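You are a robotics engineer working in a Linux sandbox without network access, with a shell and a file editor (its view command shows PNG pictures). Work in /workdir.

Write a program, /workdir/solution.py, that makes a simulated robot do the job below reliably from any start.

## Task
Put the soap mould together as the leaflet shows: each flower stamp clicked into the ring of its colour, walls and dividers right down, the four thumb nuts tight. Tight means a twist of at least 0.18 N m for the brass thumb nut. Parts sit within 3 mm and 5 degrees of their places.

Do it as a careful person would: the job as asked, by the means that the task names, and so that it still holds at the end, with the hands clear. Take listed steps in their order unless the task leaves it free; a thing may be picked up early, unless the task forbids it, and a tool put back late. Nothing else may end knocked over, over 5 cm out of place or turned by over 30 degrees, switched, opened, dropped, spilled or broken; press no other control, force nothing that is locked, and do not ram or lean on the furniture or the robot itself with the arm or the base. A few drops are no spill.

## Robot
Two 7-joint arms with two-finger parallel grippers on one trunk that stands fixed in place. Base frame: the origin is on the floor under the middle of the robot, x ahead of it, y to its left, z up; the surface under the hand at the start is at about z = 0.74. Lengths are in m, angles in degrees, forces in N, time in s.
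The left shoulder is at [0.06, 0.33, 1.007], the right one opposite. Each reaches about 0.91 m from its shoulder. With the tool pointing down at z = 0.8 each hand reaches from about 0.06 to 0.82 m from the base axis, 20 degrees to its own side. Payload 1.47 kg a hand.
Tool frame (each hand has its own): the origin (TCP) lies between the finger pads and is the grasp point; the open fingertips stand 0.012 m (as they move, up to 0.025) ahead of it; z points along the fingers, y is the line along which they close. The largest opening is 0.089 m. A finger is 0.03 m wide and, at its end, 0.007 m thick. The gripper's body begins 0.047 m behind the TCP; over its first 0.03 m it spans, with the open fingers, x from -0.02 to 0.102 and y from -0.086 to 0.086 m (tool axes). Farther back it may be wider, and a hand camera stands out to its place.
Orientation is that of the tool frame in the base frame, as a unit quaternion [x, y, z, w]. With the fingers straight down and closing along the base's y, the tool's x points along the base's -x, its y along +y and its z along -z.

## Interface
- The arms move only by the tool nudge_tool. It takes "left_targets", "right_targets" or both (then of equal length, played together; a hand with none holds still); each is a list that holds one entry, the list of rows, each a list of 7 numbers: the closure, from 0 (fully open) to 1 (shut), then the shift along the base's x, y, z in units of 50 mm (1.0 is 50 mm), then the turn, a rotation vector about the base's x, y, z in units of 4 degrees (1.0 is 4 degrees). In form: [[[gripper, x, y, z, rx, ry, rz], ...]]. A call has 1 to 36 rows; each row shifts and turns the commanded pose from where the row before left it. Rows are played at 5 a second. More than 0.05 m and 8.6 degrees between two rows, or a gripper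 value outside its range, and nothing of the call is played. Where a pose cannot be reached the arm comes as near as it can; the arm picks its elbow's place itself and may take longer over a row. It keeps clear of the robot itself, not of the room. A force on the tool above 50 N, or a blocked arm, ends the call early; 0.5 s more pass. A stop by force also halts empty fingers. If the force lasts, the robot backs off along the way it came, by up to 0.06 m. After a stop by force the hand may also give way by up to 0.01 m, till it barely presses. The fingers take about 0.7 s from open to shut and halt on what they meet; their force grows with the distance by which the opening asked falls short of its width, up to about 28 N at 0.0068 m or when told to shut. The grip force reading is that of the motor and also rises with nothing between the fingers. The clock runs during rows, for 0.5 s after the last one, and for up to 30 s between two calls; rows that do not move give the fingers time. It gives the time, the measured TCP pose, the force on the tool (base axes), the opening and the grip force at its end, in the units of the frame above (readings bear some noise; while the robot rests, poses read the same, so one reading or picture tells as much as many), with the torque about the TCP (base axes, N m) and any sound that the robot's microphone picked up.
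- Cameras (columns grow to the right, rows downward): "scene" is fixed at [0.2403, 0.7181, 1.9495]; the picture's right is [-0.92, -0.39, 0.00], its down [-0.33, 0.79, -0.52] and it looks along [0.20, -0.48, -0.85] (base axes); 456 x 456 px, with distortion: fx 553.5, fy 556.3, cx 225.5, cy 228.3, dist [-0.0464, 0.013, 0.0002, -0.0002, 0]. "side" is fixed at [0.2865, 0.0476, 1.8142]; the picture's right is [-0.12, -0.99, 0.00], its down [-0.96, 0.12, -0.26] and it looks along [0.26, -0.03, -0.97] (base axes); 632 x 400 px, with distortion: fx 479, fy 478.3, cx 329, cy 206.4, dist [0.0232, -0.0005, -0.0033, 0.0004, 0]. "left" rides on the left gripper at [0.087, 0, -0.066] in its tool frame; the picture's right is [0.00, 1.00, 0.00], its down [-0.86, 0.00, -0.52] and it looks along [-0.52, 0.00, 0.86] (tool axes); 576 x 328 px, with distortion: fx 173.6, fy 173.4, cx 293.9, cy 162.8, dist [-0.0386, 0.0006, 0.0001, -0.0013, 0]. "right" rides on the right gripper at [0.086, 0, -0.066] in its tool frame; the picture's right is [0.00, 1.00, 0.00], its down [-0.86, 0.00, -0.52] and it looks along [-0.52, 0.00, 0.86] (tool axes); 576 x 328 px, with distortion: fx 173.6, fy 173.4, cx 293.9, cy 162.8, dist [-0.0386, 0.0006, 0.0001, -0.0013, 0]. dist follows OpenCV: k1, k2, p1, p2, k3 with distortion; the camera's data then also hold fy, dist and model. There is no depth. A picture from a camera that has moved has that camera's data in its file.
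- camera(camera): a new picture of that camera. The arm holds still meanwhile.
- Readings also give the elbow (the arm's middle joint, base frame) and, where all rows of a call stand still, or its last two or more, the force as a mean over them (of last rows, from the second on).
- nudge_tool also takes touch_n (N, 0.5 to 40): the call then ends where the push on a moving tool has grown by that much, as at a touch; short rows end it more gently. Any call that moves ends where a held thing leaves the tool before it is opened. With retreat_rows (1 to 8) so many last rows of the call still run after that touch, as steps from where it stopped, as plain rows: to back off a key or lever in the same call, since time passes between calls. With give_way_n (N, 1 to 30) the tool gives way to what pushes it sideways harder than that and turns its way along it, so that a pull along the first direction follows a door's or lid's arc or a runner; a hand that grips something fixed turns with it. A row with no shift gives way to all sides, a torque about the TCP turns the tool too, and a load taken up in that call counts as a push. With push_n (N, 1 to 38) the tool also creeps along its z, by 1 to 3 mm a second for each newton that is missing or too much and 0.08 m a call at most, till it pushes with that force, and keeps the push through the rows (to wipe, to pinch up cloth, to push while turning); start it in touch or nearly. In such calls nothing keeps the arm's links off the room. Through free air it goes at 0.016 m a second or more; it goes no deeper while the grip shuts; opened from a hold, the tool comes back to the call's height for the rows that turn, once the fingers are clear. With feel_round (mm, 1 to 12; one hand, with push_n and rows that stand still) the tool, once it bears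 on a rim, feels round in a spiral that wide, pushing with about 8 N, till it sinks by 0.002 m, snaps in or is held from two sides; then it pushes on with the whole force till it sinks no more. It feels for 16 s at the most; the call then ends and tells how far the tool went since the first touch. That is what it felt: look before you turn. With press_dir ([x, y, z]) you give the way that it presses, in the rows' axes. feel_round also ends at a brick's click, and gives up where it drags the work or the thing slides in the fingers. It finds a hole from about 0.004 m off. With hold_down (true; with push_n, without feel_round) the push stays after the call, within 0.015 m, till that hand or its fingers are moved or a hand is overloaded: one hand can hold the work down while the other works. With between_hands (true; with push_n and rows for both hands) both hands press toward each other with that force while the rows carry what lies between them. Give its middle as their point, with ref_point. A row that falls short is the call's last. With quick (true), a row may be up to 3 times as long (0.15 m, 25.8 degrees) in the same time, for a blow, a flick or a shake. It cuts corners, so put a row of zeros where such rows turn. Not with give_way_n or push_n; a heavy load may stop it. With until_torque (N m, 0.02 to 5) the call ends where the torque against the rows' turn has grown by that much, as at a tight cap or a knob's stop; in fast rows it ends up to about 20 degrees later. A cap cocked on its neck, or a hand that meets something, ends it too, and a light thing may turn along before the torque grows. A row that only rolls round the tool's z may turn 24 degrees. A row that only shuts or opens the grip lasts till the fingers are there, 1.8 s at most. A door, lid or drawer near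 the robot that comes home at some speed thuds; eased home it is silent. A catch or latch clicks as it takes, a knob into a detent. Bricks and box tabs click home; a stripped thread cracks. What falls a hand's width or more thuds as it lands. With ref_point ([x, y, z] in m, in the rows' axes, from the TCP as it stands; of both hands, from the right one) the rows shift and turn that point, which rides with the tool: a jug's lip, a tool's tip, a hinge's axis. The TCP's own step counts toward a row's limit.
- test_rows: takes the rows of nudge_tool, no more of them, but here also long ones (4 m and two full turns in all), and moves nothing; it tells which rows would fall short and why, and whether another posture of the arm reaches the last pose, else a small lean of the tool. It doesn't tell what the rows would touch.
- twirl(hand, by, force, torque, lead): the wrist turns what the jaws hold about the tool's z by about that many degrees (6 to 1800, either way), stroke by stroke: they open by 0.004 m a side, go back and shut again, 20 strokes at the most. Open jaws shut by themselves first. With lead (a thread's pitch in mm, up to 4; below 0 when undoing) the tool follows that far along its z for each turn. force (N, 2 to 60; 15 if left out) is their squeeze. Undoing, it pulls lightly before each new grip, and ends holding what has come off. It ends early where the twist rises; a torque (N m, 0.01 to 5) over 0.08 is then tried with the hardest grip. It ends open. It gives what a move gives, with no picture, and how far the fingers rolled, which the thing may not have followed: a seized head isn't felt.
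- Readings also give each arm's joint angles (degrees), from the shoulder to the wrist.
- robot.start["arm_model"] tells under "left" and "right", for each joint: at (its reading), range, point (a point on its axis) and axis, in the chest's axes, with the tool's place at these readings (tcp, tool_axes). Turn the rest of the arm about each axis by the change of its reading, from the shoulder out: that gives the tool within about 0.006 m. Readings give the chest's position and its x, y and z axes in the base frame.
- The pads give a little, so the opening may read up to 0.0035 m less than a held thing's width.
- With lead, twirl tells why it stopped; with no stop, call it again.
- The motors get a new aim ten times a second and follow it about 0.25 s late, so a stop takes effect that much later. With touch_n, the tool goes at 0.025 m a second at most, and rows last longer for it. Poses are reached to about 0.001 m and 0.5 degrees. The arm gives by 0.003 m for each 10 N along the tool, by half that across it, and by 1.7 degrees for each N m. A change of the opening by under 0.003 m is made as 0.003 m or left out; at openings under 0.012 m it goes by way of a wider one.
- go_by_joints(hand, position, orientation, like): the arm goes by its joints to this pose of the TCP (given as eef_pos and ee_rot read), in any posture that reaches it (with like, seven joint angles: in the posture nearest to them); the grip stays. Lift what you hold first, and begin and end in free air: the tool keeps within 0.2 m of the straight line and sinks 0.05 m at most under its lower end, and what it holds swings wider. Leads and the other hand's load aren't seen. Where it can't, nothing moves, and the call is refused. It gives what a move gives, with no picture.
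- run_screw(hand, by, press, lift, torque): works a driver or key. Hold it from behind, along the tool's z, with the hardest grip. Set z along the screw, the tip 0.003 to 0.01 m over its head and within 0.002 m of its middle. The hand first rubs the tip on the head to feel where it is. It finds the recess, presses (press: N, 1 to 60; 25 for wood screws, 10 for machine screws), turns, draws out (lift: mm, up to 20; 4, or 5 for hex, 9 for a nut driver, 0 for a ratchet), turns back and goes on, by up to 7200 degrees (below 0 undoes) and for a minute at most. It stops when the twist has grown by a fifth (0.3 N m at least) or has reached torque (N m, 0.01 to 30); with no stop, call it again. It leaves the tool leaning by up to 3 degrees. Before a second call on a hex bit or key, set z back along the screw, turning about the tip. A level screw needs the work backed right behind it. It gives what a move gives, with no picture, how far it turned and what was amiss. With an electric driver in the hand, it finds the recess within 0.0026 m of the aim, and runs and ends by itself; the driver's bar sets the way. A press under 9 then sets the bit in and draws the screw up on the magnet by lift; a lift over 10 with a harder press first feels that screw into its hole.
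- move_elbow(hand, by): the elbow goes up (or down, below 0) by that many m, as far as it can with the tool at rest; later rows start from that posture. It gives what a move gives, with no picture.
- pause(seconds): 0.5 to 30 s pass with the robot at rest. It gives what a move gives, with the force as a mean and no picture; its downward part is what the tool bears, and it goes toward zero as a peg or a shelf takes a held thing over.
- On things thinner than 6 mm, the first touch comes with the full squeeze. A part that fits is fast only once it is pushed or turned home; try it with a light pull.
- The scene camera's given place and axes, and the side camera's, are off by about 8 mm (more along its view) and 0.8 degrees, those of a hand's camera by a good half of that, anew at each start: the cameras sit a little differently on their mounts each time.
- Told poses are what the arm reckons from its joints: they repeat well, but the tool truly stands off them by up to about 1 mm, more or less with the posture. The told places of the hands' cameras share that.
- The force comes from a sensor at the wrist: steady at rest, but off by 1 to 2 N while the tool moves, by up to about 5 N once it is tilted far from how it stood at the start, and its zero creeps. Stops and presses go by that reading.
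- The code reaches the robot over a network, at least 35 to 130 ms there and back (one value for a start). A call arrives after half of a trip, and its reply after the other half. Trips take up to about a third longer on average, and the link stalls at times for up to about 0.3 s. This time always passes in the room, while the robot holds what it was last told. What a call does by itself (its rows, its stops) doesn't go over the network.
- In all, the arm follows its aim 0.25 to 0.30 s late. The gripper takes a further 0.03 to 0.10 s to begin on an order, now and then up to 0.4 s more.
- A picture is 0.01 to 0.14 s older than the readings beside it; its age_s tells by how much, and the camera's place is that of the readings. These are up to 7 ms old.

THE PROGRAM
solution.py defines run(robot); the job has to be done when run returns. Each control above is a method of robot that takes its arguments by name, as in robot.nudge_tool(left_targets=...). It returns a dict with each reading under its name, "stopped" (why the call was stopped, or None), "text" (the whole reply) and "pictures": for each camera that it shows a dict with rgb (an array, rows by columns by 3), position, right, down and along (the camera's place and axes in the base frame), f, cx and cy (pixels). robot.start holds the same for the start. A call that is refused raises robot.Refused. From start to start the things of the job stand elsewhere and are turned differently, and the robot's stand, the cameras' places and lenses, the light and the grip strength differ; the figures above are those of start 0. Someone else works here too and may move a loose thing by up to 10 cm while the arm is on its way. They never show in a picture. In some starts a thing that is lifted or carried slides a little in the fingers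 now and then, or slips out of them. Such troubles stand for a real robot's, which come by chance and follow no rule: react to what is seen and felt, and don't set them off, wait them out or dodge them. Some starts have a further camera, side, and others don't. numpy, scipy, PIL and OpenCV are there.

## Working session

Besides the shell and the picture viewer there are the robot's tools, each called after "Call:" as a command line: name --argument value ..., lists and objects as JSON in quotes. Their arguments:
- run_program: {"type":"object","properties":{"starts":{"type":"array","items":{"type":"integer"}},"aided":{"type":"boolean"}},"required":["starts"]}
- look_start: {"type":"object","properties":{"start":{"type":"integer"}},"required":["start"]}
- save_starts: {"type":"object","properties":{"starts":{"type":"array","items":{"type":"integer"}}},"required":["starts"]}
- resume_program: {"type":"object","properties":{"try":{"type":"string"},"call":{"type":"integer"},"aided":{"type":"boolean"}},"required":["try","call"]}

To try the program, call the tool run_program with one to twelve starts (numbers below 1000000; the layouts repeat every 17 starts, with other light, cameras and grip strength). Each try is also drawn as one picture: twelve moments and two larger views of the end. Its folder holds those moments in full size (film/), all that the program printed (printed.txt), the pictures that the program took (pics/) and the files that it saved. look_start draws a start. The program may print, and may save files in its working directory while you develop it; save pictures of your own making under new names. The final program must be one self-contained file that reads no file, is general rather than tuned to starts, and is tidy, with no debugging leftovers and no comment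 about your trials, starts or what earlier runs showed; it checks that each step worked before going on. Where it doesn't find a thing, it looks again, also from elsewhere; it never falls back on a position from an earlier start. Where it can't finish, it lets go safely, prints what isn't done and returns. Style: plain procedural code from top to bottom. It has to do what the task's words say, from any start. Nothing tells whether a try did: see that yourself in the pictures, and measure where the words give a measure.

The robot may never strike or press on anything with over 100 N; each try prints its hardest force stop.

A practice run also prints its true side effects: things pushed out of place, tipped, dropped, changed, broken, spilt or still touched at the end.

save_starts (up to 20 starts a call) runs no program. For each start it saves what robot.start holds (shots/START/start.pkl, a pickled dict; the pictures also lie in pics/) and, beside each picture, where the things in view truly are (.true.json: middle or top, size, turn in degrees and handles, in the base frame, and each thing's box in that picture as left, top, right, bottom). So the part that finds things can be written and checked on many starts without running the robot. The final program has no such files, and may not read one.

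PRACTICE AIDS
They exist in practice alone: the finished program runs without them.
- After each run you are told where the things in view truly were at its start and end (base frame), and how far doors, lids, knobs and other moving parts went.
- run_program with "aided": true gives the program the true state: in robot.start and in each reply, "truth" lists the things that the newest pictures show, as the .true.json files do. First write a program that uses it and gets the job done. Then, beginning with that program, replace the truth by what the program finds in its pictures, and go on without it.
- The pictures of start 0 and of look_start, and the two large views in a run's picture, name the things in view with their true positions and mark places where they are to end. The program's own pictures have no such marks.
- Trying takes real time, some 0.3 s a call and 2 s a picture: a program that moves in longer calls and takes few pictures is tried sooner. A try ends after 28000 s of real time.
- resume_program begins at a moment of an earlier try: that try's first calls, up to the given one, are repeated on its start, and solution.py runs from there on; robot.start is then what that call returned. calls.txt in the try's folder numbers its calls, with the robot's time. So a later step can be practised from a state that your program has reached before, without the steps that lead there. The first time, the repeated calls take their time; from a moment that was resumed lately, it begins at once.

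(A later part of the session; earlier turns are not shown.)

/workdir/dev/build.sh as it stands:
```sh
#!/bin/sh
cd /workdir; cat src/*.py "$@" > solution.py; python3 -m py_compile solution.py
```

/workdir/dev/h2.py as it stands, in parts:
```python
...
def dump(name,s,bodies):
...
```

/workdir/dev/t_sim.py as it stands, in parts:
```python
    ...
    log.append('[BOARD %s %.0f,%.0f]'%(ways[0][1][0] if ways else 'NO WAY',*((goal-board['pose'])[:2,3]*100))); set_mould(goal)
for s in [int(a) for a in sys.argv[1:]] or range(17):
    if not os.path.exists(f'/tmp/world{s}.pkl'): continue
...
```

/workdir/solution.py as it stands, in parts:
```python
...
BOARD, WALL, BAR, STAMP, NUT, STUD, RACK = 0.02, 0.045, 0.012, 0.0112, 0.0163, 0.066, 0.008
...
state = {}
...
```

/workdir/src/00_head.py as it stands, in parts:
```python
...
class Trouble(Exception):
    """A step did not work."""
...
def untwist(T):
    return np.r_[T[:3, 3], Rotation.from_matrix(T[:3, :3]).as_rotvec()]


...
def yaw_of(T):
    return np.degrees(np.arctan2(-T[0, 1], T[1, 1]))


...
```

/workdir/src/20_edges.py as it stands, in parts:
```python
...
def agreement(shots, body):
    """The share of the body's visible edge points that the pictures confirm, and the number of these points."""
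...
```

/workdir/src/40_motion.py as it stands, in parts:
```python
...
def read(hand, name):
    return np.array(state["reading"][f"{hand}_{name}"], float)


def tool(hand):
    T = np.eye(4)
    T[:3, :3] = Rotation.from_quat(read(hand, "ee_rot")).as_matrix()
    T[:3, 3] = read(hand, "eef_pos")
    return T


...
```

```bash
cd /workdir/dev; wc -l ../src/*; sed -i 's/^for s in \[int/import lib; lib.fit_part,lib.shift_part,lib.shift_board=fit_part,shift_part,shift_board\nfor s in [int/' t_sim.py; export OMP_NUM_THREADS=1 OPENBLAS_NUM_THREADS=1; (python3 t_sim.py 0 1 2 3 4 5 6 7 & python3 t_sim.py 8 9 10 13 14 15 16; wait) 2>&1 | sort -n
```

```text
  105 ../src/00_head.py
  136 ../src/10_shapes.py
  172 ../src/20_edges.py
  179 ../src/30_find.py
  151 ../src/35_plan.py
  145 ../src/40_motion.py
  326 ../src/50_job.py
 1214 total
0 [side wall l 0.44,0.24>0.46,0.32 tilt0] [nut l 0.46,0.02>0.44,-0.14 tilt0] [BOARD l -11,3] ssR ssR ssR ssR ssR ssR swL swL ewRn ewR ldL cdL cdL bbR bbR nnR nnR nnR [nut r 0.59,-0.29>0.54,-0.20 tilt0] nnL t15
1 [BOARD l -2,-1] ssL ssR ssR ssL ssL ssR swL swL ewR ewR ldL cdL cdL bbR bbR nnR nnR nnL nnR t4
2 [BOARD l -3,0] ssR ssR ssR ssR ssR ssR swL swL ewR ewR ldL cdL cdL bbR bbR nnR nnR nnR nnL t4
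3 [stamp r 0.49,-0.15>0.46,-0.26 tilt0] [nut l 0.52,-0.02>0.46,0.00 tilt0] [nut r 0.48,-0.09>0.52,-0.28 tilt0] [BOARD r -9,0] ssR ssR ssR ssR ssR ssR swL [side wall l 0.58,0.26>0.50,0.20 tilt0] swR ewR ewR ldL cdL cdL/4 bbR bbR nnR nnR nnR [nut r 0.52,-0.28>0.52,-0.20 tilt0] nnL t16
4 [BOARD l -1,-1] ssL ssL ssL ssL ssL ssR swL swL ewR ewL ldL cdL cdL bbR [bar r 0.60,-0.30>0.56,-0.20 tilt0] bbL nnL nnL nnR [nut r 0.46,-0.38>0.46,-0.20 tilt0] nnL t29
5 [end wall l 0.72,0.01>0.60,-0.14 tilt10] [stamp l 0.47,0.01>0.48,-0.12 tilt0] [stamp l 0.52,0.07>0.54,-0.14 tilt0] [stamp r 0.59,-0.02>0.56,-0.20 tilt0] [nut l 0.50,0.24>0.50,0.34 tilt0] [nut l 0.45,0.09>0.56,0.36 tilt0] [BOARD l -18,-10] ssR ssR ssR ssR ssR ssR swL swL ewR ewR ldL cdL cdL bbR [bar r 0.86,-0.12>0.64,-0.12 tilt30] bbL nnL nnL nnR [nut r 0.72,-0.24>0.60,-0.14 tilt0] nnL t19
6 [stamp r 0.50,-0.06>0.48,-0.28 tilt0] [nut l 0.52,0.01>0.44,0.16 tilt0] [nut l 0.53,0.06>0.42,0.22 tilt0] [BOARD l -16,-4] ssR ssR ssR ssR ssR ssR swL swL ewRn ewR ldL cdL cdL bbR [bar r 0.81,-0.38>0.68,-0.32 tilt10] bbR nnL nnL nnR nnR t7
7 [side wall l 0.56,0.31>0.56,0.34 tilt0] [stamp l 0.51,-0.03>0.46,-0.14 tilt0] [nut l 0.55,0.13>0.50,0.24 tilt0] [nut r 0.47,0.08>0.62,-0.20 tilt0] [BOARD l -16,1] ssR ssR ssR ssR ssR ssR swL swL ewR [end wall r 0.81,-0.20>0.68,-0.16 tilt20] ewR ldL cdL cdL bbR bbR nnL nnR nnR [nut r 0.62,-0.20>0.58,-0.16 tilt0] nnL t10
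8 [stamp l 0.50,-0.05>0.54,-0.14 tilt0] [nut l 0.44,0.11>0.44,0.16 tilt0] [nut l 0.45,0.01>0.44,0.22 tilt0] [BOARD l -12,-4] ssL ssR ssR ssR ssR ssR swL swL ewR [end wall r 0.79,-0.17>0.68,-0.18 tilt10] ewR ldL cdL cdL bbR [bar r 0.84,-0.36>0.68,-0.36 tilt20] bbR nnR nnL nnR [nut r 0.62,-0.39>0.54,-0.20 tilt0] nnL t27
9 [nut l 0.45,-0.00>0.40,-0.02 tilt0] [BOARD l -6,-5] ssR ssR ssR ssR ssR ssR swL [side wall l 0.53,0.33>0.52,0.20 tilt0] swR ewR ewR ldL cdL cdL bbR bbR nnR nnR nnL nnR t11
10 [end wall r 0.63,-0.09>0.58,-0.40 tilt0] [BOARD l -11,-4] ssR ssR ssR ssR ssR ssR swL swL ewR ewR ldL cdL cdL bbR bbR nnR nnR nnR nnL t8
13 [BOARD r -4,-1] ssR ssR ssR ssR ssR ssR swL swL ewR ewR ldL cdL cdL bbR bbR nnR nnR nnR [nut r 0.60,-0.38>0.54,-0.20 tilt0] nnL t25
14 [stamp r 0.50,-0.12>0.52,-0.30 tilt0] [nut l 0.49,-0.06>0.58,0.14 tilt0] [nut l 0.53,-0.01>0.64,0.14 tilt0] [BOARD r -16,-3] ssR ssR ssR ssR ssR ssR swL swL ewR ewR ldL cdL cdL bbR bbR nnR nnL nnR nnL t5
15 [BOARD l -2,-1] ssL ssR ssR ssR ssR ssR swL swL ewR ewR ldL cdL cdL bbR bbR nnR nnR nnR [nut r 0.53,-0.37>0.52,-0.20 tilt0] nnL t26
16 [stamp l 0.53,-0.02>0.56,-0.10 tilt0] [nut l 0.51,0.17>0.48,0.22 tilt0] [nut l 0.52,0.07>0.50,-0.14 tilt0] [BOARD l -17,-5] ssL ssR ssR ssR ssR ssR swL swL ewR [end wall r 0.79,-0.15>0.68,-0.14 tilt10] ewR ldL cdL cdL [bar r 0.79,-0.38>0.68,-0.36 tilt10] bbR [bar r 0.87,-0.23>0.68,-0.22 tilt30] bbR nnL nnL nnR [nut r 0.63,-0.39>0.54,-0.20 tilt0] nnL t21
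```

```bash
cd /workdir && cat > dev/log.py <<'E'


# ================= dev logging
import pickle, time, traceback
np.set_printoptions(precision=1,suppress=True,linewidth=250)
N=[0]; SKIP_TWIRL=False
def mm(T): return untwist(T)*([1000]*3+[57.296]*3)
def P(T): return '(%.1f %.1f %.1f y%.1f)'%(*(T[:3,3]*1000),yaw_of(T))
def note(*a): print('#%d t%.0f'%(N[0],state['reading']['t']),*a,flush=True)
def extra(r):
    return ' / '.join(l for l in r['text'].split('\n') if not l.startswith(('left_','right_','t:','chest','pictures','left joints','right joints'))).replace('; the commanded pose now lies on the row\'s line, as far along as the tool got','')[:400]
def hook(name):
    def deco(f):
        old=globals()[name]; globals()[name]=lambda *a,**k: f(old,*a,**k)
    return deco
TRACE=[]
@hook('call')
def _(old,name,**k):
    N[0]+=1; r=old(name,**k); e=extra(r) if name!='camera' else ''
    h=state['busy'] or 'left'
    if e: note('   !',name,P(tool(h)),'o%.1f'%(read(h,'opening')*1000),e)
    TRACE.append((tool(h)[2,3]*1000,*read(h,'wrist_force')))
    return r
SH=[]
@hook('agreement')
def _(old,shots,b):
    r=old(shots,b); SH.append((b['kind'],r)); return r
@hook('measure')
def _(old,shots,b,reaches=(5,3,2)):
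    T=b['pose']; SH.clear(); r=old(shots,b,reaches)
    if len(reaches)==4: note('   measure',b['kind'],mm(inv(T)@b['pose'])[[0,1,2,5]],*['%.2f/%d'%x for _,x in SH])
    return r
@hook('measure_mould')
def _(old,shots,groups=()):
    T=state['board']['pose']; Ts=[g[0][0]['pose'] for g in groups]; r=old(shots,groups)
    note('   mould',mm(inv(T)@state['board']['pose'])[[0,1,2,5]],'%.2f'%r,*['| %s %s %.2f/%d'%(g[0][0]['kind'],mm(inv(t)@g[0][0]['pose']),*agreement(shots,g[0][0])) for g,t in zip(groups,Ts)])
    return r
@hook('calibrate')
def _(old,h,shots):
    r=old(h,shots); note('calibrate',h,'%.2f'%r,mm(state['mount'][h]),P(state['board']['pose'])); return r
@hook('survey')
def _(old):
    t=time.process_time(); old(); note('survey cpu%.0f'%(time.process_time()-t),state['rings'][::2],*['%s %.0f,%.0f,%.0f;'%(b['kind'],*b['pose'][:2,3]*1000,yaw_of(b['pose'])) for b in state['bodies']])
@hook('bear_down')
def _(old,h,force,floor):
    TRACE.clear(); z=read(h,'wrist_force'); old(h,force,floor); T=np.array(TRACE); T[:,1:]-=z
    note('   bear',force,'floor%.1f'%(floor*1000),'end',P(tool(h)),'side%.1f'%norm(T[:,1:3],axis=1).max(),'n%d'%len(T),' '.join('%.1f:%.0f'%(a,d) for a,b,c,d in T[-9:]))
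def saver():
    pickle.dump({k:v for k,v in state.items() if k!='robot'},open('state%d.pkl'%N[0],'wb'))
@hook('fit_part')
def _(old,part,h,grip,o,place):
    note('== FIT',part['kind'],part['colour'],h,P(part['pose']),'->',P(state['board']['pose']@place),'grip',P(grip),'o%.0f'%(o*1000)); saver(); return old(part,h,grip,o,place)
@hook('shift_part')
def _(old,part,h,grip,o,spot):
    note('== SHIFT',part['kind'],h,P(part['pose']),'->',P(spot),'grip',P(grip),'tilt%.0f'%np.degrees(np.arccos(-grip[2,2]))); saver(); return old(part,h,grip,o,spot)
@hook('shift_board')
def _(old,goal):
    note('== BOARD',P(state['board']['pose']),'->',P(goal)); saver(); old(goal); note('   board at',P(state['board']['pose']))
@hook('holds')
def _(old,h,part):
    r=old(h,part)
    if not r: note('   NOT HELD o%.1f'%(read(h,'opening')*1000))
    return r
@hook('tighten')
def _(old,h):
    return old(h)
_init=Trouble.__init__
def _t(self,*a): _init(self,*a); note('TROUBLE',*a,[f.name for f in traceback.extract_stack()[4:-1] if f.name not in('_','<lambda>')][-5:]); saver()
Trouble.__init__=_t
E
sh dev/build.sh dev/log.py && cat runs/017_start26/calls.txt | head -8
```

```text
1 5.3 s go_by_joints
2 10.2 s go_by_joints
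3 12.0 s nudge_tool
4 12.2 s camera
5 14.8 s nudge_tool
6 15.0 s camera
7 18.3 s nudge_tool
8 18.4 s camera
```

Call:
run_program --starts '[34,36,39,50]'

```text
start 34: the program ran to its end; ended at 1261 s after 873 calls; force stops 0; side effects: none; picture: runs/018_start34/film.png
truly, at the start (base frame, m): soap mould board middle [0.649, 0.035, 0.783], turned -1.0 degrees; long side wall middle [0.445, 0.236, 0.762], turned -87.0 degrees; blue end wall middle [0.702, -0.184, 0.762], turned 5.0 degrees; wooden clamp bar middle [0.755, -0.262, 0.746], turned -82.0 degrees; long side wall middle [0.553, 0.318, 0.762], turned -78.0 degrees; blue end wall middle [0.73, -0.14, 0.762], turned 9.0 degrees; wooden clamp bar middle [0.706, -0.359, 0.746], turned -83.0 degrees; long divider with two notches middle [0.662, 0.31, 0.77], turned -81.0 degrees; cross divider with one notch middle [0.72, 0.319, 0.77], turned -81.0 degrees; cross divider with one notch middle [0.777, 0.328, 0.77], turned -81.0 degrees; orange flower stamp middle [0.461, -0.087, 0.747], turned 115.0 degrees; orange flower stamp middle [0.615, -0.238, 0.747], turned -93.0 degrees; purple flower stamp middle [0.458, -0.215, 0.747], turned -57.0 degrees; purple flower stamp middle [0.604, -0.141, 0.747], turned -11.0 degrees; green flower stamp middle [0.451, -0.303, 0.747], turned -80.0 degrees; green flower stamp middle [0.537, -0.216, 0.747], turned -100.0 degrees
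truly, at the end (base frame, m): soap mould board middle [0.533, 0.066, 0.783], turned 9.0 degrees; long side wall middle [0.52, 0.153, 0.782], turned -171.0 degrees; blue end wall middle [0.447, 0.051, 0.782], turned -81.0 degrees; wooden clamp bar middle [0.755, -0.262, 0.746], turned -82.0 degrees; long side wall middle [0.547, -0.021, 0.782], turned 9.0 degrees; blue end wall middle [0.62, 0.079, 0.782], turned 99.0 degrees; wooden clamp bar middle [0.706, -0.359, 0.746], turned -83.0 degrees; long divider with two notches middle [0.534, 0.065, 0.782], turned -171.0 degrees; cross divider with one notch middle [0.699, 0.299, 0.758], turned -81.0 degrees; cross divider with one notch middle [0.78, 0.304, 0.771], turned -81.0 degrees; orange flower stamp middle [0.485, 0.018, 0.767], turned -160.0 degrees; orange flower stamp middle [0.472, 0.097, 0.767], turned -173.0 degrees; purple flower stamp middle [0.539, 0.027, 0.767], turned -63.0 degrees; purple flower stamp middle [0.527, 0.106, 0.767], turned 13.0 degrees; green flower stamp middle [0.593, 0.035, 0.767], turned -86.0 degrees; green flower stamp middle [0.581, 0.114, 0.767], turned -101.0 degrees
747.4 y98.8) -> (560.4 70.9 760.0 y99.0) grip (25.0 -0.0 50.0 y180.0) o27
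#738 t1114    measure cross divider [-0.7  0.2  0.1 -0.1] 0.96/94
#740 t1117    measure cross divider [ 0.5 -0.1  0.3 -0. ] 0.90/166
#743 t1124    mould [0.3 0.8 0.5 0.1] 0.68 | cross divider [ 3.9 -0.4  0.5  0.  -2.1  0.1] 0.90/30
#746 t1127    mould [-0.1 -0.   0.1  0. ] 0.68 | cross divider [ 1.7 -0.   0.5  0.  -1.1  0.1] 0.93/30
#751 t1132    mould [ 0.2 -0.1  0.   0. ] 0.70 | cross divider [ 1.4  0.1  0.5  0.1 -0.9  0.1] 0.90/29
#756 t1137    mould [-0.1 -0.2 -0.2  0. ] 0.71 | cross divider [ 2.2 -0.2  0.  -0.1 -1.6  0.2] 0.82/33
#761 t1143    mould [ 0.   0.2 -0.  -0. ] 0.72 | cross divider [ 2.   0.2  1.4  0.2 -0.9  0.2] 0.88/33
#766 t1148    mould [ 0.1 -0.   0.2  0. ] 0.72 | cross divider [ 1.   0.3  1.6  0.3 -0.3 -0. ] 0.91/33
#787 t1168    bear 10 floor798.8 end (555.2 94.4 825.9 y-81.5) side2.3 n17 833.6:6 831.3:5 829.9:6 828.0:6 827.2:7 826.0:7 826.0:9 825.9:10 825.9:0
#794 t1174    bear 20 floor798.8 end (556.1 96.3 825.1 y-81.3) side2.3 n7 825.9:5 825.6:10 825.2:15 825.0:19 824.6:19 824.3:21 825.1:-0
#797 t1178    mould [-0.5 -0.  -0.2 -0. ] 0.72 | cross divider [ 2.3 -0.4 -2.6 -0.4 -0.1  0.1] 0.64/72
#802 t1183    mould [-0.1  0.1 -0.4  0. ] 0.71 | cross divider [ 2.6  0.2 -1.8 -0.5 -2.2 -0.4] 0.69/75
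#807 t1189    mould [ 0.1 -0.1  0.3 -0. ] 0.70 | cross divider [ 1.2  0.3 -0.7 -0.3 -1.2 -0.5] 0.68/72
#809 t1190    mould [ 0.1  0.  -0.   0. ] 0.70 | cross divider [ 2.4 -0.1  0.3 -0.3 -1.5 -0.3] 0.64/70
#814 t1196    mould [-0.2 -0.2 -0.4  0. ] 0.68 | cross divider [ 2.5  0.  -1.1 -0.4 -1.8 -0.3] 0.55/49
#819 t1201    mould [ 0.1  0.1  0.5 -0. ] 0.69 | cross divider [ 1.6  0.2 -0.3  0.1 -1.1  0.2] 0.58/48
#836 t1218    bear 10 floor802.7 end (559.6 85.4 828.2 y-80.2) side2.6 n13 839.4:0 835.3:0 831.0:0 829.0:5 828.2:6 828.2:9 828.2:9 828.2:11 828.2:3
#843 t1224    bear 20 floor802.7 end (559.0 85.9 828.0 y-80.2) side2.5 n7 828.1:7 828.1:13 828.1:15 827.9:19 828.0:20 827.9:22 828.0:0
#846 t1228    mould [ 0.3  0.3  0.1 -0. ] 0.73 | cross divider [ 0.5 -0.1 -0.8 -0.1 -0.6 -0.2] 0.40/50
#846 t1228 TROUBLE the cross divider has slipped in the fingers ['advance', 'fit_part', 'insert', 'line_up', 'measure_load']
#868 t1251    bear 4 floor785.1 end (778.7 335.0 794.0 y-81.3) side2.8 n20 803.3:3 802.7:4 799.1:-1 794.4:-2 794.3:2 794.3:3 794.3:4 794.0:7 794.0:0
Not finished: the cross divider has slipped in the fingers. Still to be fitted: 2 x cross divider, 2 x bar, 4 x nut.

start 36: the program ran to its end; ended at 1290 s after 896 calls; force stops 0; side effects: none; picture: runs/018_start36/film.png
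truly, at the start (base frame, m): soap mould board middle [0.608, 0.022, 0.783], turned -97.0 degrees; long side wall middle [0.357, 0.264, 0.762], turned -90.0 degrees; blue end wall middle [0.586, -0.149, 0.762], turned 6.0 degrees; wooden clamp bar middle [0.513, -0.396, 0.746], turned -65.0 degrees; long side wall middle [0.407, 0.27, 0.762], turned -92.0 degrees; blue end wall middle [0.603, -0.271, 0.762], turned 158.0 degrees; wooden clamp bar middle [0.601, -0.551, 0.746], turned -118.0 degrees; long divider with two notches middle [0.568, 0.303, 0.77], turned -114.0 degrees; cross divider with one notch middle [0.621, 0.279, 0.77], turned -114.0 degrees; cross divider with one notch middle [0.674, 0.255, 0.77], turned -114.0 degrees; orange flower stamp middle [0.297, -0.128, 0.747], turned 150.0 degrees; orange flower stamp middle [0.35, -0.363, 0.747], turned -66.0 degrees; purple flower stamp middle [0.394, -0.138, 0.747], turned -67.0 degrees; purple flower stamp middle [0.482, -0.28, 0.747], turned -82.0 degrees; green flower stamp middle [0.288, -0.312, 0.747], turned 56.0 degrees; green flower stamp middle [0.391, -0.209, 0.747], turned -106.0 degrees
truly, at the end (base frame, m): soap mould board middle [0.587, 0.025, 0.783], turned -98.0 degrees; long side wall middle [0.5, 0.036, 0.782], turned -98.0 degrees; blue end wall middle [0.575, -0.063, 0.782], turned -8.0 degrees; wooden clamp bar middle [0.513, -0.396, 0.746], turned -65.0 degrees; long side wall middle [0.674, 0.012, 0.782], turned 82.0 degrees; blue end wall middle [0.6, 0.111, 0.782], turned 172.0 degrees; wooden clamp bar middle [0.601, -0.551, 0.746], turned -118.0 degrees; long divider with two notches middle [0.588, 0.023, 0.782], turned -98.0 degrees; cross divider with one notch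 middle [0.616, 0.281, 0.77], turned -114.0 degrees; cross divider with one notch middle [0.668, 0.258, 0.771], turned -114.0 degrees; orange flower stamp middle [0.555, 0.085, 0.767], turned 158.0 degrees; orange flower stamp middle [0.634, 0.074, 0.767], turned -58.0 degrees; purple flower stamp middle [0.548, 0.03, 0.767], turned -60.0 degrees; purple flower stamp middle [0.627, 0.019, 0.767], turned -75.0 degrees; green flower stamp middle [0.54, -0.024, 0.767], turned 64.0 degrees; green flower stamp middle [0.62, -0.035, 0.767], turned -98.0 degrees
[-0.2  0.1  0.2  0. ] 0.68 | long divider [ 0.1  0.1  0.6  0.1 -0.2 -0.3] 0.67/105
#779 t1108    mould [ 0.   0.1 -0.  -0. ] 0.69 | long divider [-0.6  0.2 -0.8 -0.   0.8 -0. ] 0.65/108
#784 t1114    mould [ 0.4 -0.1  0.1  0. ] 0.69 | long divider [-2.  -0.3  0.7  0.1  1.8 -0.1] 0.64/107
#806 t1135    bear 10 floor813.9 end (587.5 25.2 827.3 y83.4) side2.2 n18 831.5:2 831.0:6 830.9:7 829.6:7 828.3:7 827.4:8 827.4:9 827.4:12 827.3:1
#813 t1141    bear 20 floor813.9 end (589.1 24.6 828.2 y83.3) side1.8 n7 827.4:6 827.4:9 827.4:15 827.3:18 827.3:20 827.4:21 828.2:-1
#814 t1143 TROUBLE the long divider does not go into its place ['assemble', 'advance', 'fit_part', 'insert']
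#831 t1162    bear 4 floor796.8 end (567.4 303.3 805.3 y66.9) side1.8 n15 811.1:-0 810.2:2 809.9:2 809.0:3 807.9:3 807.5:4 806.5:4 805.5:5 805.3:-1
Looking again: the long divider does not go into its place.
#856 t1214    mould [ 0.1  0.1 -0.8 -0. ] 0.79
#856 t1214 survey cpu15 ['green', 'purple', 'orange'] board 587,24,82; side wall 674,13,82; side wall 500,36,-98; end wall 576,-62,-8; stamp 555,84,7; stamp 634,73,7; stamp 547,29,7; stamp 627,19,7; stamp 540,-25,7; stamp 620,-35,7; end wall 598,111,172; bar 515,-401,25; bar 599,-556,-28; long divider 562,306,66; cross divider 670,257,66; cross divider 617,281,66; nut 426,3,-0; nut 328,-29,-0; nut 368,-499,-0; nut 293,-431,0; rack 616,281,66;
#856 t1214 == FIT long divider yellow left (562.3 305.9 748.0 y66.0) -> (587.1 24.3 760.2 y82.2) grip (0.0 0.0 50.0 y-0.0) o27
#860 t1242    measure long divider [-0.5  0.1 -0.1 -0.1] 0.90/80
#862 t1245    measure long divider [-0.3 -0.2  0.3  0. ] 0.85/155
#865 t1251    mould [ 0.1  0.5  0.7 -0.2] 0.67 | long divider [-0.8  0.8  0.7 -0.1 -0.7 -0.1] 0.97/38
#870 t1257    mould [ 0.1  0.1 -0.1  0. ] 0.75 | long divider [-0.2  0.1 -0.4 -0.  -0.1  0.1] 1.00/38
#888 t1273    bear 10 floor805.4 end (587.8 25.0 809.9 y81.9) side1.2 n18 822.3:0 817.8:0 814.7:0 810.6:1 809.9:5 809.9:7 809.9:9 809.9:10 809.9:1
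#891 t1276    mould [-0.4 -0.3 -0.  -0.1] 0.67 | long divider [-1.2 -0.9 -0.8  0.  -0.7 -0.1] 0.80/50
#891 t1276 == FIT cross divider yellow left (616.5 280.8 747.9 y66.0) -> (590.6 51.4 760.7 y-8.0) grip (25.0 -0.0 50.0 y180.0) o27
#894 t1284    measure cross divider [ 3.9 -1.9  0.   1.6] 0.48/85
#894 t1284 TROUBLE the cross divider is not where it was ['assemble', 'advance', 'fit_part', 'take']
Not finished: the cross divider is not where it was. Still to be fitted: 2 x cross divider, 2 x bar, 4 x nut.

start 39: the program ran to its end; ended at 580 s after 261 calls; force stops 0; side effects: none; picture: runs/018_start39/film.png
truly, at the start (base frame, m): soap mould board middle [0.695, 0.2, 0.783], turned -91.0 degrees; long side wall middle [0.429, 0.435, 0.762], turned -81.0 degrees; blue end wall middle [0.72, 0.009, 0.762], turned -7.0 degrees; wooden clamp bar middle [0.855, -0.117, 0.746], turned -89.0 degrees; long side wall middle [0.482, 0.526, 0.762], turned -88.0 degrees; blue end wall middle [0.705, -0.042, 0.762], turned 6.0 degrees; wooden clamp bar middle [0.668, -0.321, 0.746], turned -84.0 degrees; long divider with two notches middle [0.605, 0.437, 0.77], turned -63.0 degrees; cross divider with one notch middle [0.656, 0.463, 0.77], turned -63.0 degrees; cross divider with one notch middle [0.708, 0.489, 0.77], turned -63.0 degrees; orange flower stamp middle [0.469, 0.014, 0.747], turned -73.0 degrees; orange flower stamp middle [0.667, -0.127, 0.747], turned -114.0 degrees; purple flower stamp middle [0.493, -0.059, 0.747], turned -112.0 degrees; purple flower stamp middle [0.521, 0.07, 0.747], turned -157.0 degrees; green flower stamp middle [0.475, -0.216, 0.747], turned -30.0 degrees; green flower stamp middle [0.593, -0.016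, 0.747], turned -83.0 degrees
truly, at the end (base frame, m): soap mould board middle [0.695, 0.2, 0.783], turned -91.0 degrees; long side wall middle [0.429, 0.435, 0.762], turned -81.0 degrees; blue end wall middle [0.599, -0.141, 0.762], turned -36.0 degrees; wooden clamp bar middle [0.855, -0.117, 0.746], turned -89.0 degrees; long side wall middle [0.482, 0.526, 0.762], turned -88.0 degrees; blue end wall middle [0.705, -0.042, 0.762], turned 6.0 degrees; wooden clamp bar middle [0.668, -0.321, 0.746], turned -84.0 degrees; long divider with two notches middle [0.605, 0.437, 0.77], turned -63.0 degrees; cross divider with one notch middle [0.656, 0.463, 0.77], turned -63.0 degrees; cross divider with one notch middle [0.708, 0.489, 0.77], turned -63.0 degrees; orange flower stamp middle [0.479, -0.122, 0.747], turned -73.0 degrees; orange flower stamp middle [0.667, -0.127, 0.747], turned -114.0 degrees; purple flower stamp middle [0.493, -0.059, 0.747], turned -112.0 degrees; purple flower stamp middle [0.539, -0.16, 0.747], turned -157.0 degrees; green flower stamp middle [0.475, -0.216, 0.747], turned -30.0 degrees; green flower stamp middle [0.621, -0.22, 0.747], turned -82.0 degrees
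   0.  -0. ] 0.93/87
#191 t384    bear 4 floor759.0 end (499.4 339.5 768.0 y30.1) side1.8 n12 777.2:-0 776.2:-0 774.0:-0 772.5:-0 770.4:-0 769.2:-0 768.0:2 768.0:5 768.0:1
#194 t387    measure nut [-0.7 -0.9 -0.  -0. ] 0.93/41
#194 t387 == BOARD (694.9 202.0 759.4 y88.9) -> (514.9 102.0 759.4 y88.9)
#198 t396    mould [ 0.1  0.1  0.8 -0.1] 0.96
#200 t399    mould [-0.3 -0.2  0.1 -0.1] 0.94
#201 t401    NOT HELD o0.0
#201 t401 TROUBLE the fingers missed the board ['assemble', 'bring_board', 'shift_board', 'take']
Looking again: the fingers missed the board.
#224 t447    mould [ 0.  -0.1 -0.6 -0. ] 0.89
#224 t447    mould [ 0.  -0.  -0.2  0. ] 0.89
#224 t447    mould [-0.  -3.3  0.9 -0.4] 0.29
#224 t447 survey cpu19 ['green', 'purple', 'orange'] board 695,202,89; side wall 481,528,-88; side wall 429,436,-81; end wall 600,-141,-36; end wall 706,-40,6; bar 669,-325,6; bar 856,-121,1; cross divider 708,491,117; cross divider 656,465,117; long divider 605,436,117; stamp 667,-126,0; stamp 480,-121,-0; stamp 494,-58,0; stamp 540,-160,-0; stamp 476,-215,-0; stamp 621,-220,-0; nut 721,-236,-0; nut 574,-264,0; nut 499,340,0; nut 491,231,-0; rack 656,464,117;
#224 t447 == SHIFT nut left (490.7 231.1 740.1 y-0.0) -> (560.0 360.0 740.0 y-0.0) grip (0.0 0.0 29.0 y45.0) tilt0
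#230 t485    measure nut [-1.4 -1.6 -0.1  0. ] 0.51/41
#230 t485 TROUBLE the nut is not where it was ['assemble', 'bring_board', 'shift_part', 'take']
Looking again: the nut is not where it was.
#253 t533    mould [ 0.1 -0.  -0.2 -0. ] 0.91
#253 t533    mould [ 0.1 -0.  -0.4 -0. ] 0.91
#253 t533    mould [ 0.3  1.  -0.8 -0.1] 0.28
#253 t533 survey cpu20 ['green', 'purple', 'orange'] board 695,202,89; side wall 481,528,-88; side wall 429,436,-81; end wall 600,-141,-36; end wall 706,-41,6; bar 669,-325,6; bar 856,-121,1; cross divider 708,491,117; cross divider 656,465,117; long divider 604,440,117; stamp 668,-125,-0; stamp 480,-120,0; stamp 493,-57,0; stamp 540,-159,0; stamp 475,-216,-0; stamp 620,-220,-0; nut 499,340,-0; nut 721,-236,-0; nut 574,-264,0; nut 490,230,0; rack 656,465,117;
#253 t533 == SHIFT nut left (490.0 230.4 740.0 y0.0) -> (560.0 360.0 740.0 y0.0) grip (0.0 0.0 29.0 y45.0) tilt0
#259 t571    measure nut [-0.5 -0.8 -0.1  0. ] 0.46/41
#259 t571 TROUBLE the nut is not where it was ['assemble', 'bring_board', 'shift_part', 'take']
Not finished: the nut is not where it was. Still to be fitted: 6 x stamp, 2 x side wall, 2 x end wall, 1 x long divider, 2 x cross divider, 2 x bar, 4 x nut.

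start 50: the program ran to its end; ended at 568 s after 269 calls; force stops 0; side effects: none; picture: runs/018_start50/film.png
truly, at the start (base frame, m): soap mould board middle [0.735, 0.109, 0.783], turned 174.0 degrees; long side wall middle [0.465, 0.439, 0.762], turned -64.0 degrees; blue end wall middle [0.718, -0.076, 0.762], turned 17.0 degrees; wooden clamp bar middle [0.87, -0.231, 0.746], turned 102.0 degrees; long side wall middle [0.553, 0.403, 0.762], turned 94.0 degrees; blue end wall middle [0.786, -0.148, 0.762], turned 9.0 degrees; wooden clamp bar middle [0.796, -0.373, 0.746], turned -113.0 degrees; long divider with two notches middle [0.636, 0.461, 0.77], turned -106.0 degrees; cross divider with one notch middle [0.692, 0.446, 0.77], turned -106.0 degrees; cross divider with one notch middle [0.747, 0.43, 0.77], turned -106.0 degrees; orange flower stamp middle [0.49, -0.078, 0.747], turned -84.0 degrees; orange flower stamp middle [0.666, -0.271, 0.747], turned -126.0 degrees; purple flower stamp middle [0.595, -0.25, 0.747], turned -86.0 degrees; purple flower stamp middle [0.525, -0.017, 0.747], turned -5.0 degrees; green flower stamp middle [0.522, -0.236, 0.747], turned -149.0 degrees; green flower stamp middle [0.64, -0.179, 0.747], turned 129.0 degrees
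truly, at the end (base frame, m): soap mould board middle [0.532, 0.078, 0.783], turned -158.0 degrees; long side wall middle [0.465, 0.439, 0.762], turned -64.0 degrees; blue end wall middle [0.718, -0.076, 0.762], turned 17.0 degrees; wooden clamp bar middle [0.87, -0.231, 0.746], turned 102.0 degrees; long side wall middle [0.553, 0.403, 0.762], turned 94.0 degrees; blue end wall middle [0.786, -0.148, 0.762], turned 9.0 degrees; wooden clamp bar middle [0.796, -0.373, 0.746], turned -113.0 degrees; long divider with two notches middle [0.636, 0.461, 0.77], turned -106.0 degrees; cross divider with one notch middle [0.692, 0.446, 0.77], turned -106.0 degrees; cross divider with one notch middle [0.747, 0.43, 0.77], turned -106.0 degrees; orange flower stamp middle [0.568, 0.136, 0.767], turned 13.0 degrees; orange flower stamp middle [0.666, -0.271, 0.747], turned -126.0 degrees; purple flower stamp middle [0.595, -0.25, 0.747], turned -86.0 degrees; purple flower stamp middle [0.559, -0.101, 0.747], turned -5.0 degrees; green flower stamp middle [0.483, 0.067, 0.767], turned 139.0 degrees; green flower stamp middle [0.64, -0.179, 0.747], turned 129.0 degrees
wall 466,439,-64; end wall 786,-148,9; end wall 718,-76,17; bar 795,-378,-23; bar 869,-226,-168; cross divider 692,446,74; cross divider 748,430,74; long divider 636,459,74; stamp 666,-271,0; stamp 491,-78,-0; stamp 560,-101,-0; stamp 596,-250,-0; stamp 640,-179,-0; stamp 523,-235,0; nut 625,-388,-0; nut 480,219,-0; nut 561,241,-0; nut 541,-326,-0; rack 692,445,74;
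#208 t452 == BOARD (556.1 76.0 759.8 y-159.9) -> (526.1 76.0 759.8 y-159.9)
#212 t486    mould [ 0.2 -0.1  0.4  0. ] 0.96
#214 t489    mould [0.3 0.2 0.  0. ] 0.97
#219 t495    mould [-0.3  0.7  0.2  0.7] 0.97
#219 t495    board at (531.5 77.7 760.1 y-158.1)
#219 t495 == FIT stamp orange left (491.1 -78.0 739.9 y-0.0) -> (567.6 135.4 760.1 y96.9) grip (0.0 0.0 26.5 y105.0) o58
#222 t501    measure stamp [-0.5 -0.2 -0.2 -0. ] 1.00/40
#224 t504    measure stamp [-0.1  0.1  0.   0. ] 0.98/58
#227 t511    mould [-0.3  0.2 -0.2  0.1] 0.90 | stamp [-0.6 -0.   0.6  0.1  0.  -0. ] 0.92/37
#232 t516    mould [ 0.  -0.1  0.2 -0.1] 0.86 | stamp [ 0.3  0.6 -0.2  0.1 -0.  -0. ] 0.97/37
#237 t521    mould [-0.2  0.  -0.   0.1] 0.89 | stamp [-0.3 -0.  -0.2  0.2 -0.   0. ] 0.97/39
#244 t526    bear 10 floor781.4 end (568.2 135.9 787.1 y-158.1) side2.5 n7 795.9:0 792.3:0 787.9:0 787.0:5 786.9:9 786.9:10 787.1:1
#254 t535    ! nudge_tool (568.1 135.4 797.9 y-158.1) o0.0 heard: snap
#255 t536    bear 43 floor792.3 end (567.9 135.6 798.1 y-158.0) side4.4 n8 806.1:0 801.7:0 799.2:2 799.0:10 798.9:15 798.7:20 797.9:26 798.1:1
#257 t538    mould [ 0.  -0.2  0.1 -0.2] 0.92 | stamp [ 0.   0.8 -0.9 -0.  -0.   0. ] 0.97/39
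#257 t538 == FIT stamp green right (523.3 -235.5 740.3 y0.0) -> (465.9 94.7 760.2 y6.8) grip (0.0 0.0 26.5 y-165.0) o58
#262 t550    measure stamp [-0.6 -0.2  0.1  0. ] 1.00/42
#264 t553    measure stamp [ 0.1 -0.1 -0.1  0. ] 0.91/88
#266 t560    ! nudge_tool (466.0 95.7 808.6 y-158.2) o1.5 stopped in row 24 (right hand): the held thing left the tool; the commanded pose is now the measured one
#266 t560 TROUBLE the right arm did not get to its place (stopped in row 24 (right hand): the held thing left the tool; the commanded pose is now the measured one) ['fit_part', 'insert', 'line_up', 'travel', 'move']
#266 t560    NOT HELD o1.5
Not finished: the right arm did not get to its place (stopped in row 24 (right hand): the held thing left the tool; the commanded pose is now the measured one). Still to be fitted: 5 x stamp, 2 x side wall, 2 x end wall, 1 x long divider, 2 x cross divider, 2 x bar, 4 x nut.
```

```bash
cd /workdir; grep -n -E "TROUBLE|== BOARD|board at|calibrate|   !" runs/018_start34/printed.txt | grep -v "heard: snap" | cut -c1-210; sed -n '/== FIT side wall/,/== FIT cross/p' runs/018_start34/printed.txt | cut -c1-170 | head -70
```

```text
1:#32 t76 calibrate right 0.90 [ 0.5  1.6 -3.  -0.   0.2  0. ] (648.7 34.7 760.0 y-1.2)
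2:#41 t104 calibrate left 0.90 [-2.1 -1.2  9.9  0.4  0.   0.1] (648.9 34.7 760.0 y-1.2)
14:#88 t189 == BOARD (648.9 34.7 760.0 y-1.2) -> (538.9 64.7 760.0 y-1.2)
18:#98 t210 TROUBLE the board did not follow the hand ['assemble', 'bring_board', 'shift_board']
24:#120 t258 == BOARD (547.7 65.3 760.0 y10.3) -> (527.7 65.3 760.0 y10.3)
28:#131 t302    board at (532.6 66.7 760.0 y9.1)
88:#365 t591    ! nudge_tool (441.6 340.1 861.1 y-86.7) o0.0 stopped in row 5 (left hand): the held thing left the tool; the commanded pose is now the measured one
89:#365 t591 TROUBLE the left arm did not get to its place (stopped in row 5 (left hand): the held thing left the tool; the commanded pose is now the measured one) ['fit_part', 'insert', 'line_up', 'travel', 'm
156:#703 t1027 TROUBLE the cross divider has slipped in the fingers ['advance', 'fit_part', 'insert', 'line_up', 'measure_load']
181:#846 t1228 TROUBLE the cross divider has slipped in the fingers ['advance', 'fit_part', 'insert', 'line_up', 'measure_load']
#357 t575 == FIT side wall white left (440.9 340.2 739.9 y-86.9) -> (519.3 152.7 760.1 y-171.0) grip (0.0 0.0 47.0 y-0.0) o42
#361 t585    measure side wall [-0.1  0.6  0.1 -0. ] 1.00/154 0.78/161
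#363 t588    measure side wall [-0.   0.   0.1 -0. ] 0.98/256 0.76/266
#365 t591    ! nudge_tool (441.6 340.1 861.1 y-86.7) o0.0 stopped in row 5 (left hand): the held thing left the tool; the commanded pose is now the measured one
#365 t591 TROUBLE the left arm did not get to its place (stopped in row 5 (left hand): the held thing left the tool; the commanded pose is now the measured one) ['fit_par
#365 t591    NOT HELD o0.0
Looking again: the left arm did not get to its place (stopped in row 5 (left hand): the held thing left the tool; the commanded pose is now the measured one).
#388 t635    mould [ 0.1  0.  -0.2  0. ] 0.75
#388 t635    mould [ 0.1  0.  -0.2  0. ] 0.75
#388 t635    mould [ 0.  -0.1 -0.8 -0.2] 0.20
#388 t635 survey cpu23 ['orange', 'purple', 'green'] board 533,66,9; stamp 472,97,-81; stamp 484,18,84; stamp 526,106,24; stamp 538,27,-6; stamp 593,36,-6; stamp 580,115,
#388 t635 == FIT side wall white left (443.0 336.8 739.9 y-86.9) -> (519.2 152.9 759.8 y-171.0) grip (0.0 0.0 47.0 y-0.0) o42
#392 t667    measure side wall [ 0.3  0.4  0.2 -0.1] 1.00/145 0.77/154
#394 t670    measure side wall [-0.1  0.1  0.1 -0. ] 0.98/245 0.74/260
#397 t677    mould [ 0.2 -0.4 -0.3  0. ] 0.85 | side wall [ 0.4  0.4 -0.5 -0.1  0.1 -0. ] 0.98/56
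#402 t682    mould [ 0.2 -0.2  0.1  0. ] 0.86 | side wall [-0.1 -0.1 -0.1  0.   0.   0. ] 0.95/56
#423 t700    bear 10 floor802.2 end (520.5 152.9 807.6 y-170.9) side2.7 n21 827.3:-0 823.6:-0 819.1:-0 815.4:-0 811.1:-0 807.7:1 807.6:9 807.6:11 807.6:3
#426 t703    mould [-0.1  0.2  0.3 -0. ] 0.86 | side wall [-0.1  0.2  0.3  0.  -0.2 -0.1] 0.99/138
#426 t703 == FIT side wall white left (552.8 318.2 740.0 y-78.1) -> (546.8 -20.2 760.0 y9.0) grip (0.0 0.0 47.0 y180.0) o42
#429 t709    measure side wall [ 0.  -0.1  0.1 -0. ] 1.00/170 0.82/159
#431 t712    measure side wall [ 0.  -0.1 -0.  -0. ] 0.99/263 0.76/249
#434 t719    mould [ 0.   0.3 -0.1 -0.1] 0.88 | side wall [ 0.9 -0.6  0.9  0.1 -0.2 -0.1] 0.98/56
#439 t724    mould [-0.2 -0.   0.1  0. ] 0.88 | side wall [-0.1  0.1  0.2 -0.  -0.1  0. ] 0.94/48
#444 t730    mould [-0.  -0.3  0.2 -0. ] 0.89 | side wall [-0.1 -0.3 -0.   0.  -0.  -0. ] 0.98/48
#466 t748    bear 10 floor801.1 end (545.8 -20.4 806.7 y-170.9) side2.1 n22 822.6:0 818.2:0 814.4:0 810.6:0 806.8:2 806.3:5 806.3:8 805.9:11 806.7:1
#469 t751    mould [ 0.   0.1 -0.1 -0.1] 0.86 | side wall [-0.1 -0.5 -0.1 -0.   0.1  0.2] 0.99/141
#469 t751 == FIT end wall blue right (702.3 -184.5 739.4 y5.3) -> (447.1 52.8 760.1 y-81.2) grip (0.0 0.0 47.0 y180.0) o24
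#473 t762    measure end wall [-0.6 -0.1  0.  -0.1] 0.98/114 0.93/107
#475 t766    measure end wall [ 0.1 -0.2  0.6  0. ] 0.99/211 0.93/204
#478 t773    mould [-0.   0.7 -0.5  0.1] 0.89 | end wall [ 0.9 -0.6  0.6  0.1 -0.2 -0. ] 0.98/57
#483 t778    mould [ 0.1 -0.2  0.4 -0. ] 0.87 | end wall [ 0.1 -0.   0.   0.   0.1  0. ] 0.98/57
#488 t784    mould [-0.1 -0.1  0.   0. ] 0.87 | end wall [-0.   0.  -0.  -0.   0.1 -0. ] 0.98/56
#505 t798    bear 10 floor801.5 end (447.4 53.9 806.6 y98.9) side4.9 n17 821.3:0 817.8:0 813.8:0 810.0:0 806.7:1 806.6:8 806.6:8 806.6:11 806.6:2
#508 t801    mould [ 0.1  0.1  0.4 -0.1] 0.84 | end wall [-1.   0.5 -0.7 -0.  -0.5 -0.1] 0.97/106
#508 t801 == FIT end wall blue right (729.9 -139.7 739.5 y8.9) -> (619.0 80.2 760.4 y98.9) grip (0.0 0.0 47.0 y180.0) o36
#511 t808    measure end wall [-0.9 -0.3  0.   0. ] 1.00/110 0.93/109
#513 t811    measure end wall [ 0.  -0.   0.5 -0. ] 0.97/225 0.92/222
#516 t819    mould [0.7 0.3 0.1 0.2] 0.78 | end wall [ 0.9 -0.6  0.8  0.1 -0.3 -0. ] 1.00/62
#521 t824    mould [-0.2 -0.1 -0.2 -0. ] 0.78 | end wall [-0.   0.2 -0.2 -0.  -0.   0. ] 1.00/62
#540 t840    bear 10 floor801.7 end (618.8 80.3 807.0 y-81.1) side1.8 n19 814.1:-0 810.3:-0 806.8:-0 806.8:6 806.8:8 806.9:8 806.9:10 806.9:11 807.0:-0
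#543 t844    mould [-0.  -0.  -0.1  0.1] 0.77 | end wall [-0.4 -0.2 -0.1 -0.   0.9  0.1] 0.95/79
#543 t844 == FIT long divider yellow left (661.6 313.0 747.9 y98.8) -> (533.4 67.0 760.2 y9.1) grip (0.0 0.0 50.0 y180.0) o27
#547 t856    measure long divider [-0.8 -0.6  0.   0. ] 0.89/94
#549 t859    measure long divider [ 0.  -0.1  0.2 -0. ] 0.82/174
#552 t866    mould [-0.1 -0.1  0.7 -0.1] 0.82 | long divider [ 0.2 -0.3  0.1  0.   0.1 -0.1] 0.84/19
#557 t872    mould [ 0.1  0.  -0.3 -0. ] 0.80 | long divider [ 0.  -0.1  0.   0.   0.1  0.1] 0.83/18
#562 t877    mould [ 0.2  0.1  0.3 -0. ] 0.78 | long divider [-1.2  0.  -0.1 -0.  -0.6 -0.1] 0.94/17
#567 t882    mould [-0.4 -0.2 -0.2  0.1] 0.84 | long divider [-0.7 -0.1  0.1  0.  -0.3  0. ] 1.00/17
#572 t888    mould [-0.   0.3 -0.1 -0. ] 0.85 | long divider [ 0.1  0.3 -0.3 -0.   0.1  0.1] 1.00/17
#589 t902    bear 10 floor805.7 end (536.0 68.1 810.6 y-170.9) side1.8 n17 825.3:-0 821.3:0 817.4:-0 813.8:-0 810.8:2 810.7:7 810.7:8 810.7:11 810.6:0
#592 t905    mould [-0.1 -0.3 -0.   0. ] 0.87 | long divider [ 0.4 -0.1  1.4  0.   0.   0.1] 0.90/41
#592 t905 == FIT cross divider yellow left (719.4 319.4 747.4 y98.9) -> (560.4 71.0 760.6 y99.0) grip (25.0 -0.0 50.0 y180.0) o27
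```

```bash
cd /workdir && for s in 36 39 50; do echo == $s; grep -E "TROUBLE|== BOARD|board at|calibrate|   !" runs/018_start$s/printed.txt | grep -v "heard: snap" | cut -c1-230; done
```

```text
== 36
#31 t76 calibrate right 0.88 [ 1.6 -1.6 -7.8  0.1  0.2 -0.1] (608.3 22.6 760.0 y83.3)
#41 t104 calibrate left 0.86 [  4.9  -1.8 -11.4  -0.2  -0.2   0. ] (608.2 22.7 760.0 y83.3)
#41 t104 == BOARD (608.2 22.7 760.0 y83.3) -> (578.2 22.7 760.0 y83.3)
#51 t141    board at (587.2 24.4 760.5 y82.2)
#420 t612    ! nudge_tool (603.5 -271.1 887.7 y157.9) o0.0 stopped in row 6 (right hand): the held thing left the tool; the commanded pose is now the measured one
#420 t612 TROUBLE the right arm did not get to its place (stopped in row 6 (right hand): the held thing left the tool; the commanded pose is now the measured one) ['fit_part', 'insert', 'line_up', 'travel', 'move']
#450 t698    ! nudge_tool (580.2 -125.8 895.0 y164.3) o0.0 heard: thud / stopped in row 12 (right hand): the held thing left the tool; the commanded pose is now the measured one
#450 t698 TROUBLE the right arm did not get to its place (stopped in row 12 (right hand): the held thing left the tool; the commanded pose is now the measured one) ['fit_part', 'insert', 'line_up', 'travel', 'move']
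#814 t1143 TROUBLE the long divider does not go into its place ['assemble', 'advance', 'fit_part', 'insert']
#894 t1284 TROUBLE the cross divider is not where it was ['assemble', 'advance', 'fit_part', 'take']
== 39
#31 t71 calibrate right 0.86 [ 1.6  1.  -8.3 -0.5  0.3  0.4] (695.4 201.0 760.0 y88.9)
#40 t101 calibrate left 0.90 [ -1.6   2.8 -10.7  -0.5   0.5  -0.2] (694.7 202.1 760.0 y88.9)
#145 t275    ! nudge_tool (501.4 241.4 838.6 y44.6) o0.0 stopped in row 4 (left hand): the held thing left the tool; the commanded pose is now the measured one
#145 t275 TROUBLE the left arm did not get to its place (stopped in row 4 (left hand): the held thing left the tool; the commanded pose is now the measured one) ['bring_board', 'shift_part', 'put_down', 'travel', 'move']
#194 t387 == BOARD (694.9 202.0 759.4 y88.9) -> (514.9 102.0 759.4 y88.9)
#201 t401 TROUBLE the fingers missed the board ['assemble', 'bring_board', 'shift_board', 'take']
#230 t485 TROUBLE the nut is not where it was ['assemble', 'bring_board', 'shift_part', 'take']
#259 t571 TROUBLE the nut is not where it was ['assemble', 'bring_board', 'shift_part', 'take']
== 50
#31 t74 calibrate right 0.90 [ 3.   1.6  1.8 -0.4 -0.4 -0.3] (735.9 108.9 760.0 y174.5)
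#41 t106 calibrate left 0.90 [ -1.2  -4.3 -13.2  -0.2  -0.5   0.4] (735.9 108.8 760.0 y174.5)
#110 t211 == BOARD (735.9 108.8 760.0 y174.5) -> (565.9 58.8 760.0 y174.5)
#119 t235    ! nudge_tool (553.6 107.2 785.4 y-95.6) o7.7 stopped in row 33 (left hand): the held thing left the tool; the commanded pose is now the measured one
#123 t240 TROUBLE the board did not follow the hand ['assemble', 'bring_board', 'shift_board']
#145 t284 == BOARD (617.6 86.5 760.0 y-167.4) -> (547.6 76.5 760.0 y-167.4)
#152 t321 TROUBLE the fingers missed the board ['assemble', 'bring_board', 'shift_board', 'take']
#175 t365 == BOARD (617.5 86.3 760.0 y-167.4) -> (547.5 76.3 760.0 y-167.4)
#186 t410 TROUBLE the board did not follow the hand ['assemble', 'bring_board', 'shift_board']
#208 t452 == BOARD (556.1 76.0 759.8 y-159.9) -> (526.1 76.0 759.8 y-159.9)
#219 t495    board at (531.5 77.7 760.1 y-158.1)
#266 t560    ! nudge_tool (466.0 95.7 808.6 y-158.2) o1.5 stopped in row 24 (right hand): the held thing left the tool; the commanded pose is now the measured one
#266 t560 TROUBLE the right arm did not get to its place (stopped in row 24 (right hand): the held thing left the tool; the commanded pose is now the measured one) ['fit_part', 'insert', 'line_up', 'travel', 'move']
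```

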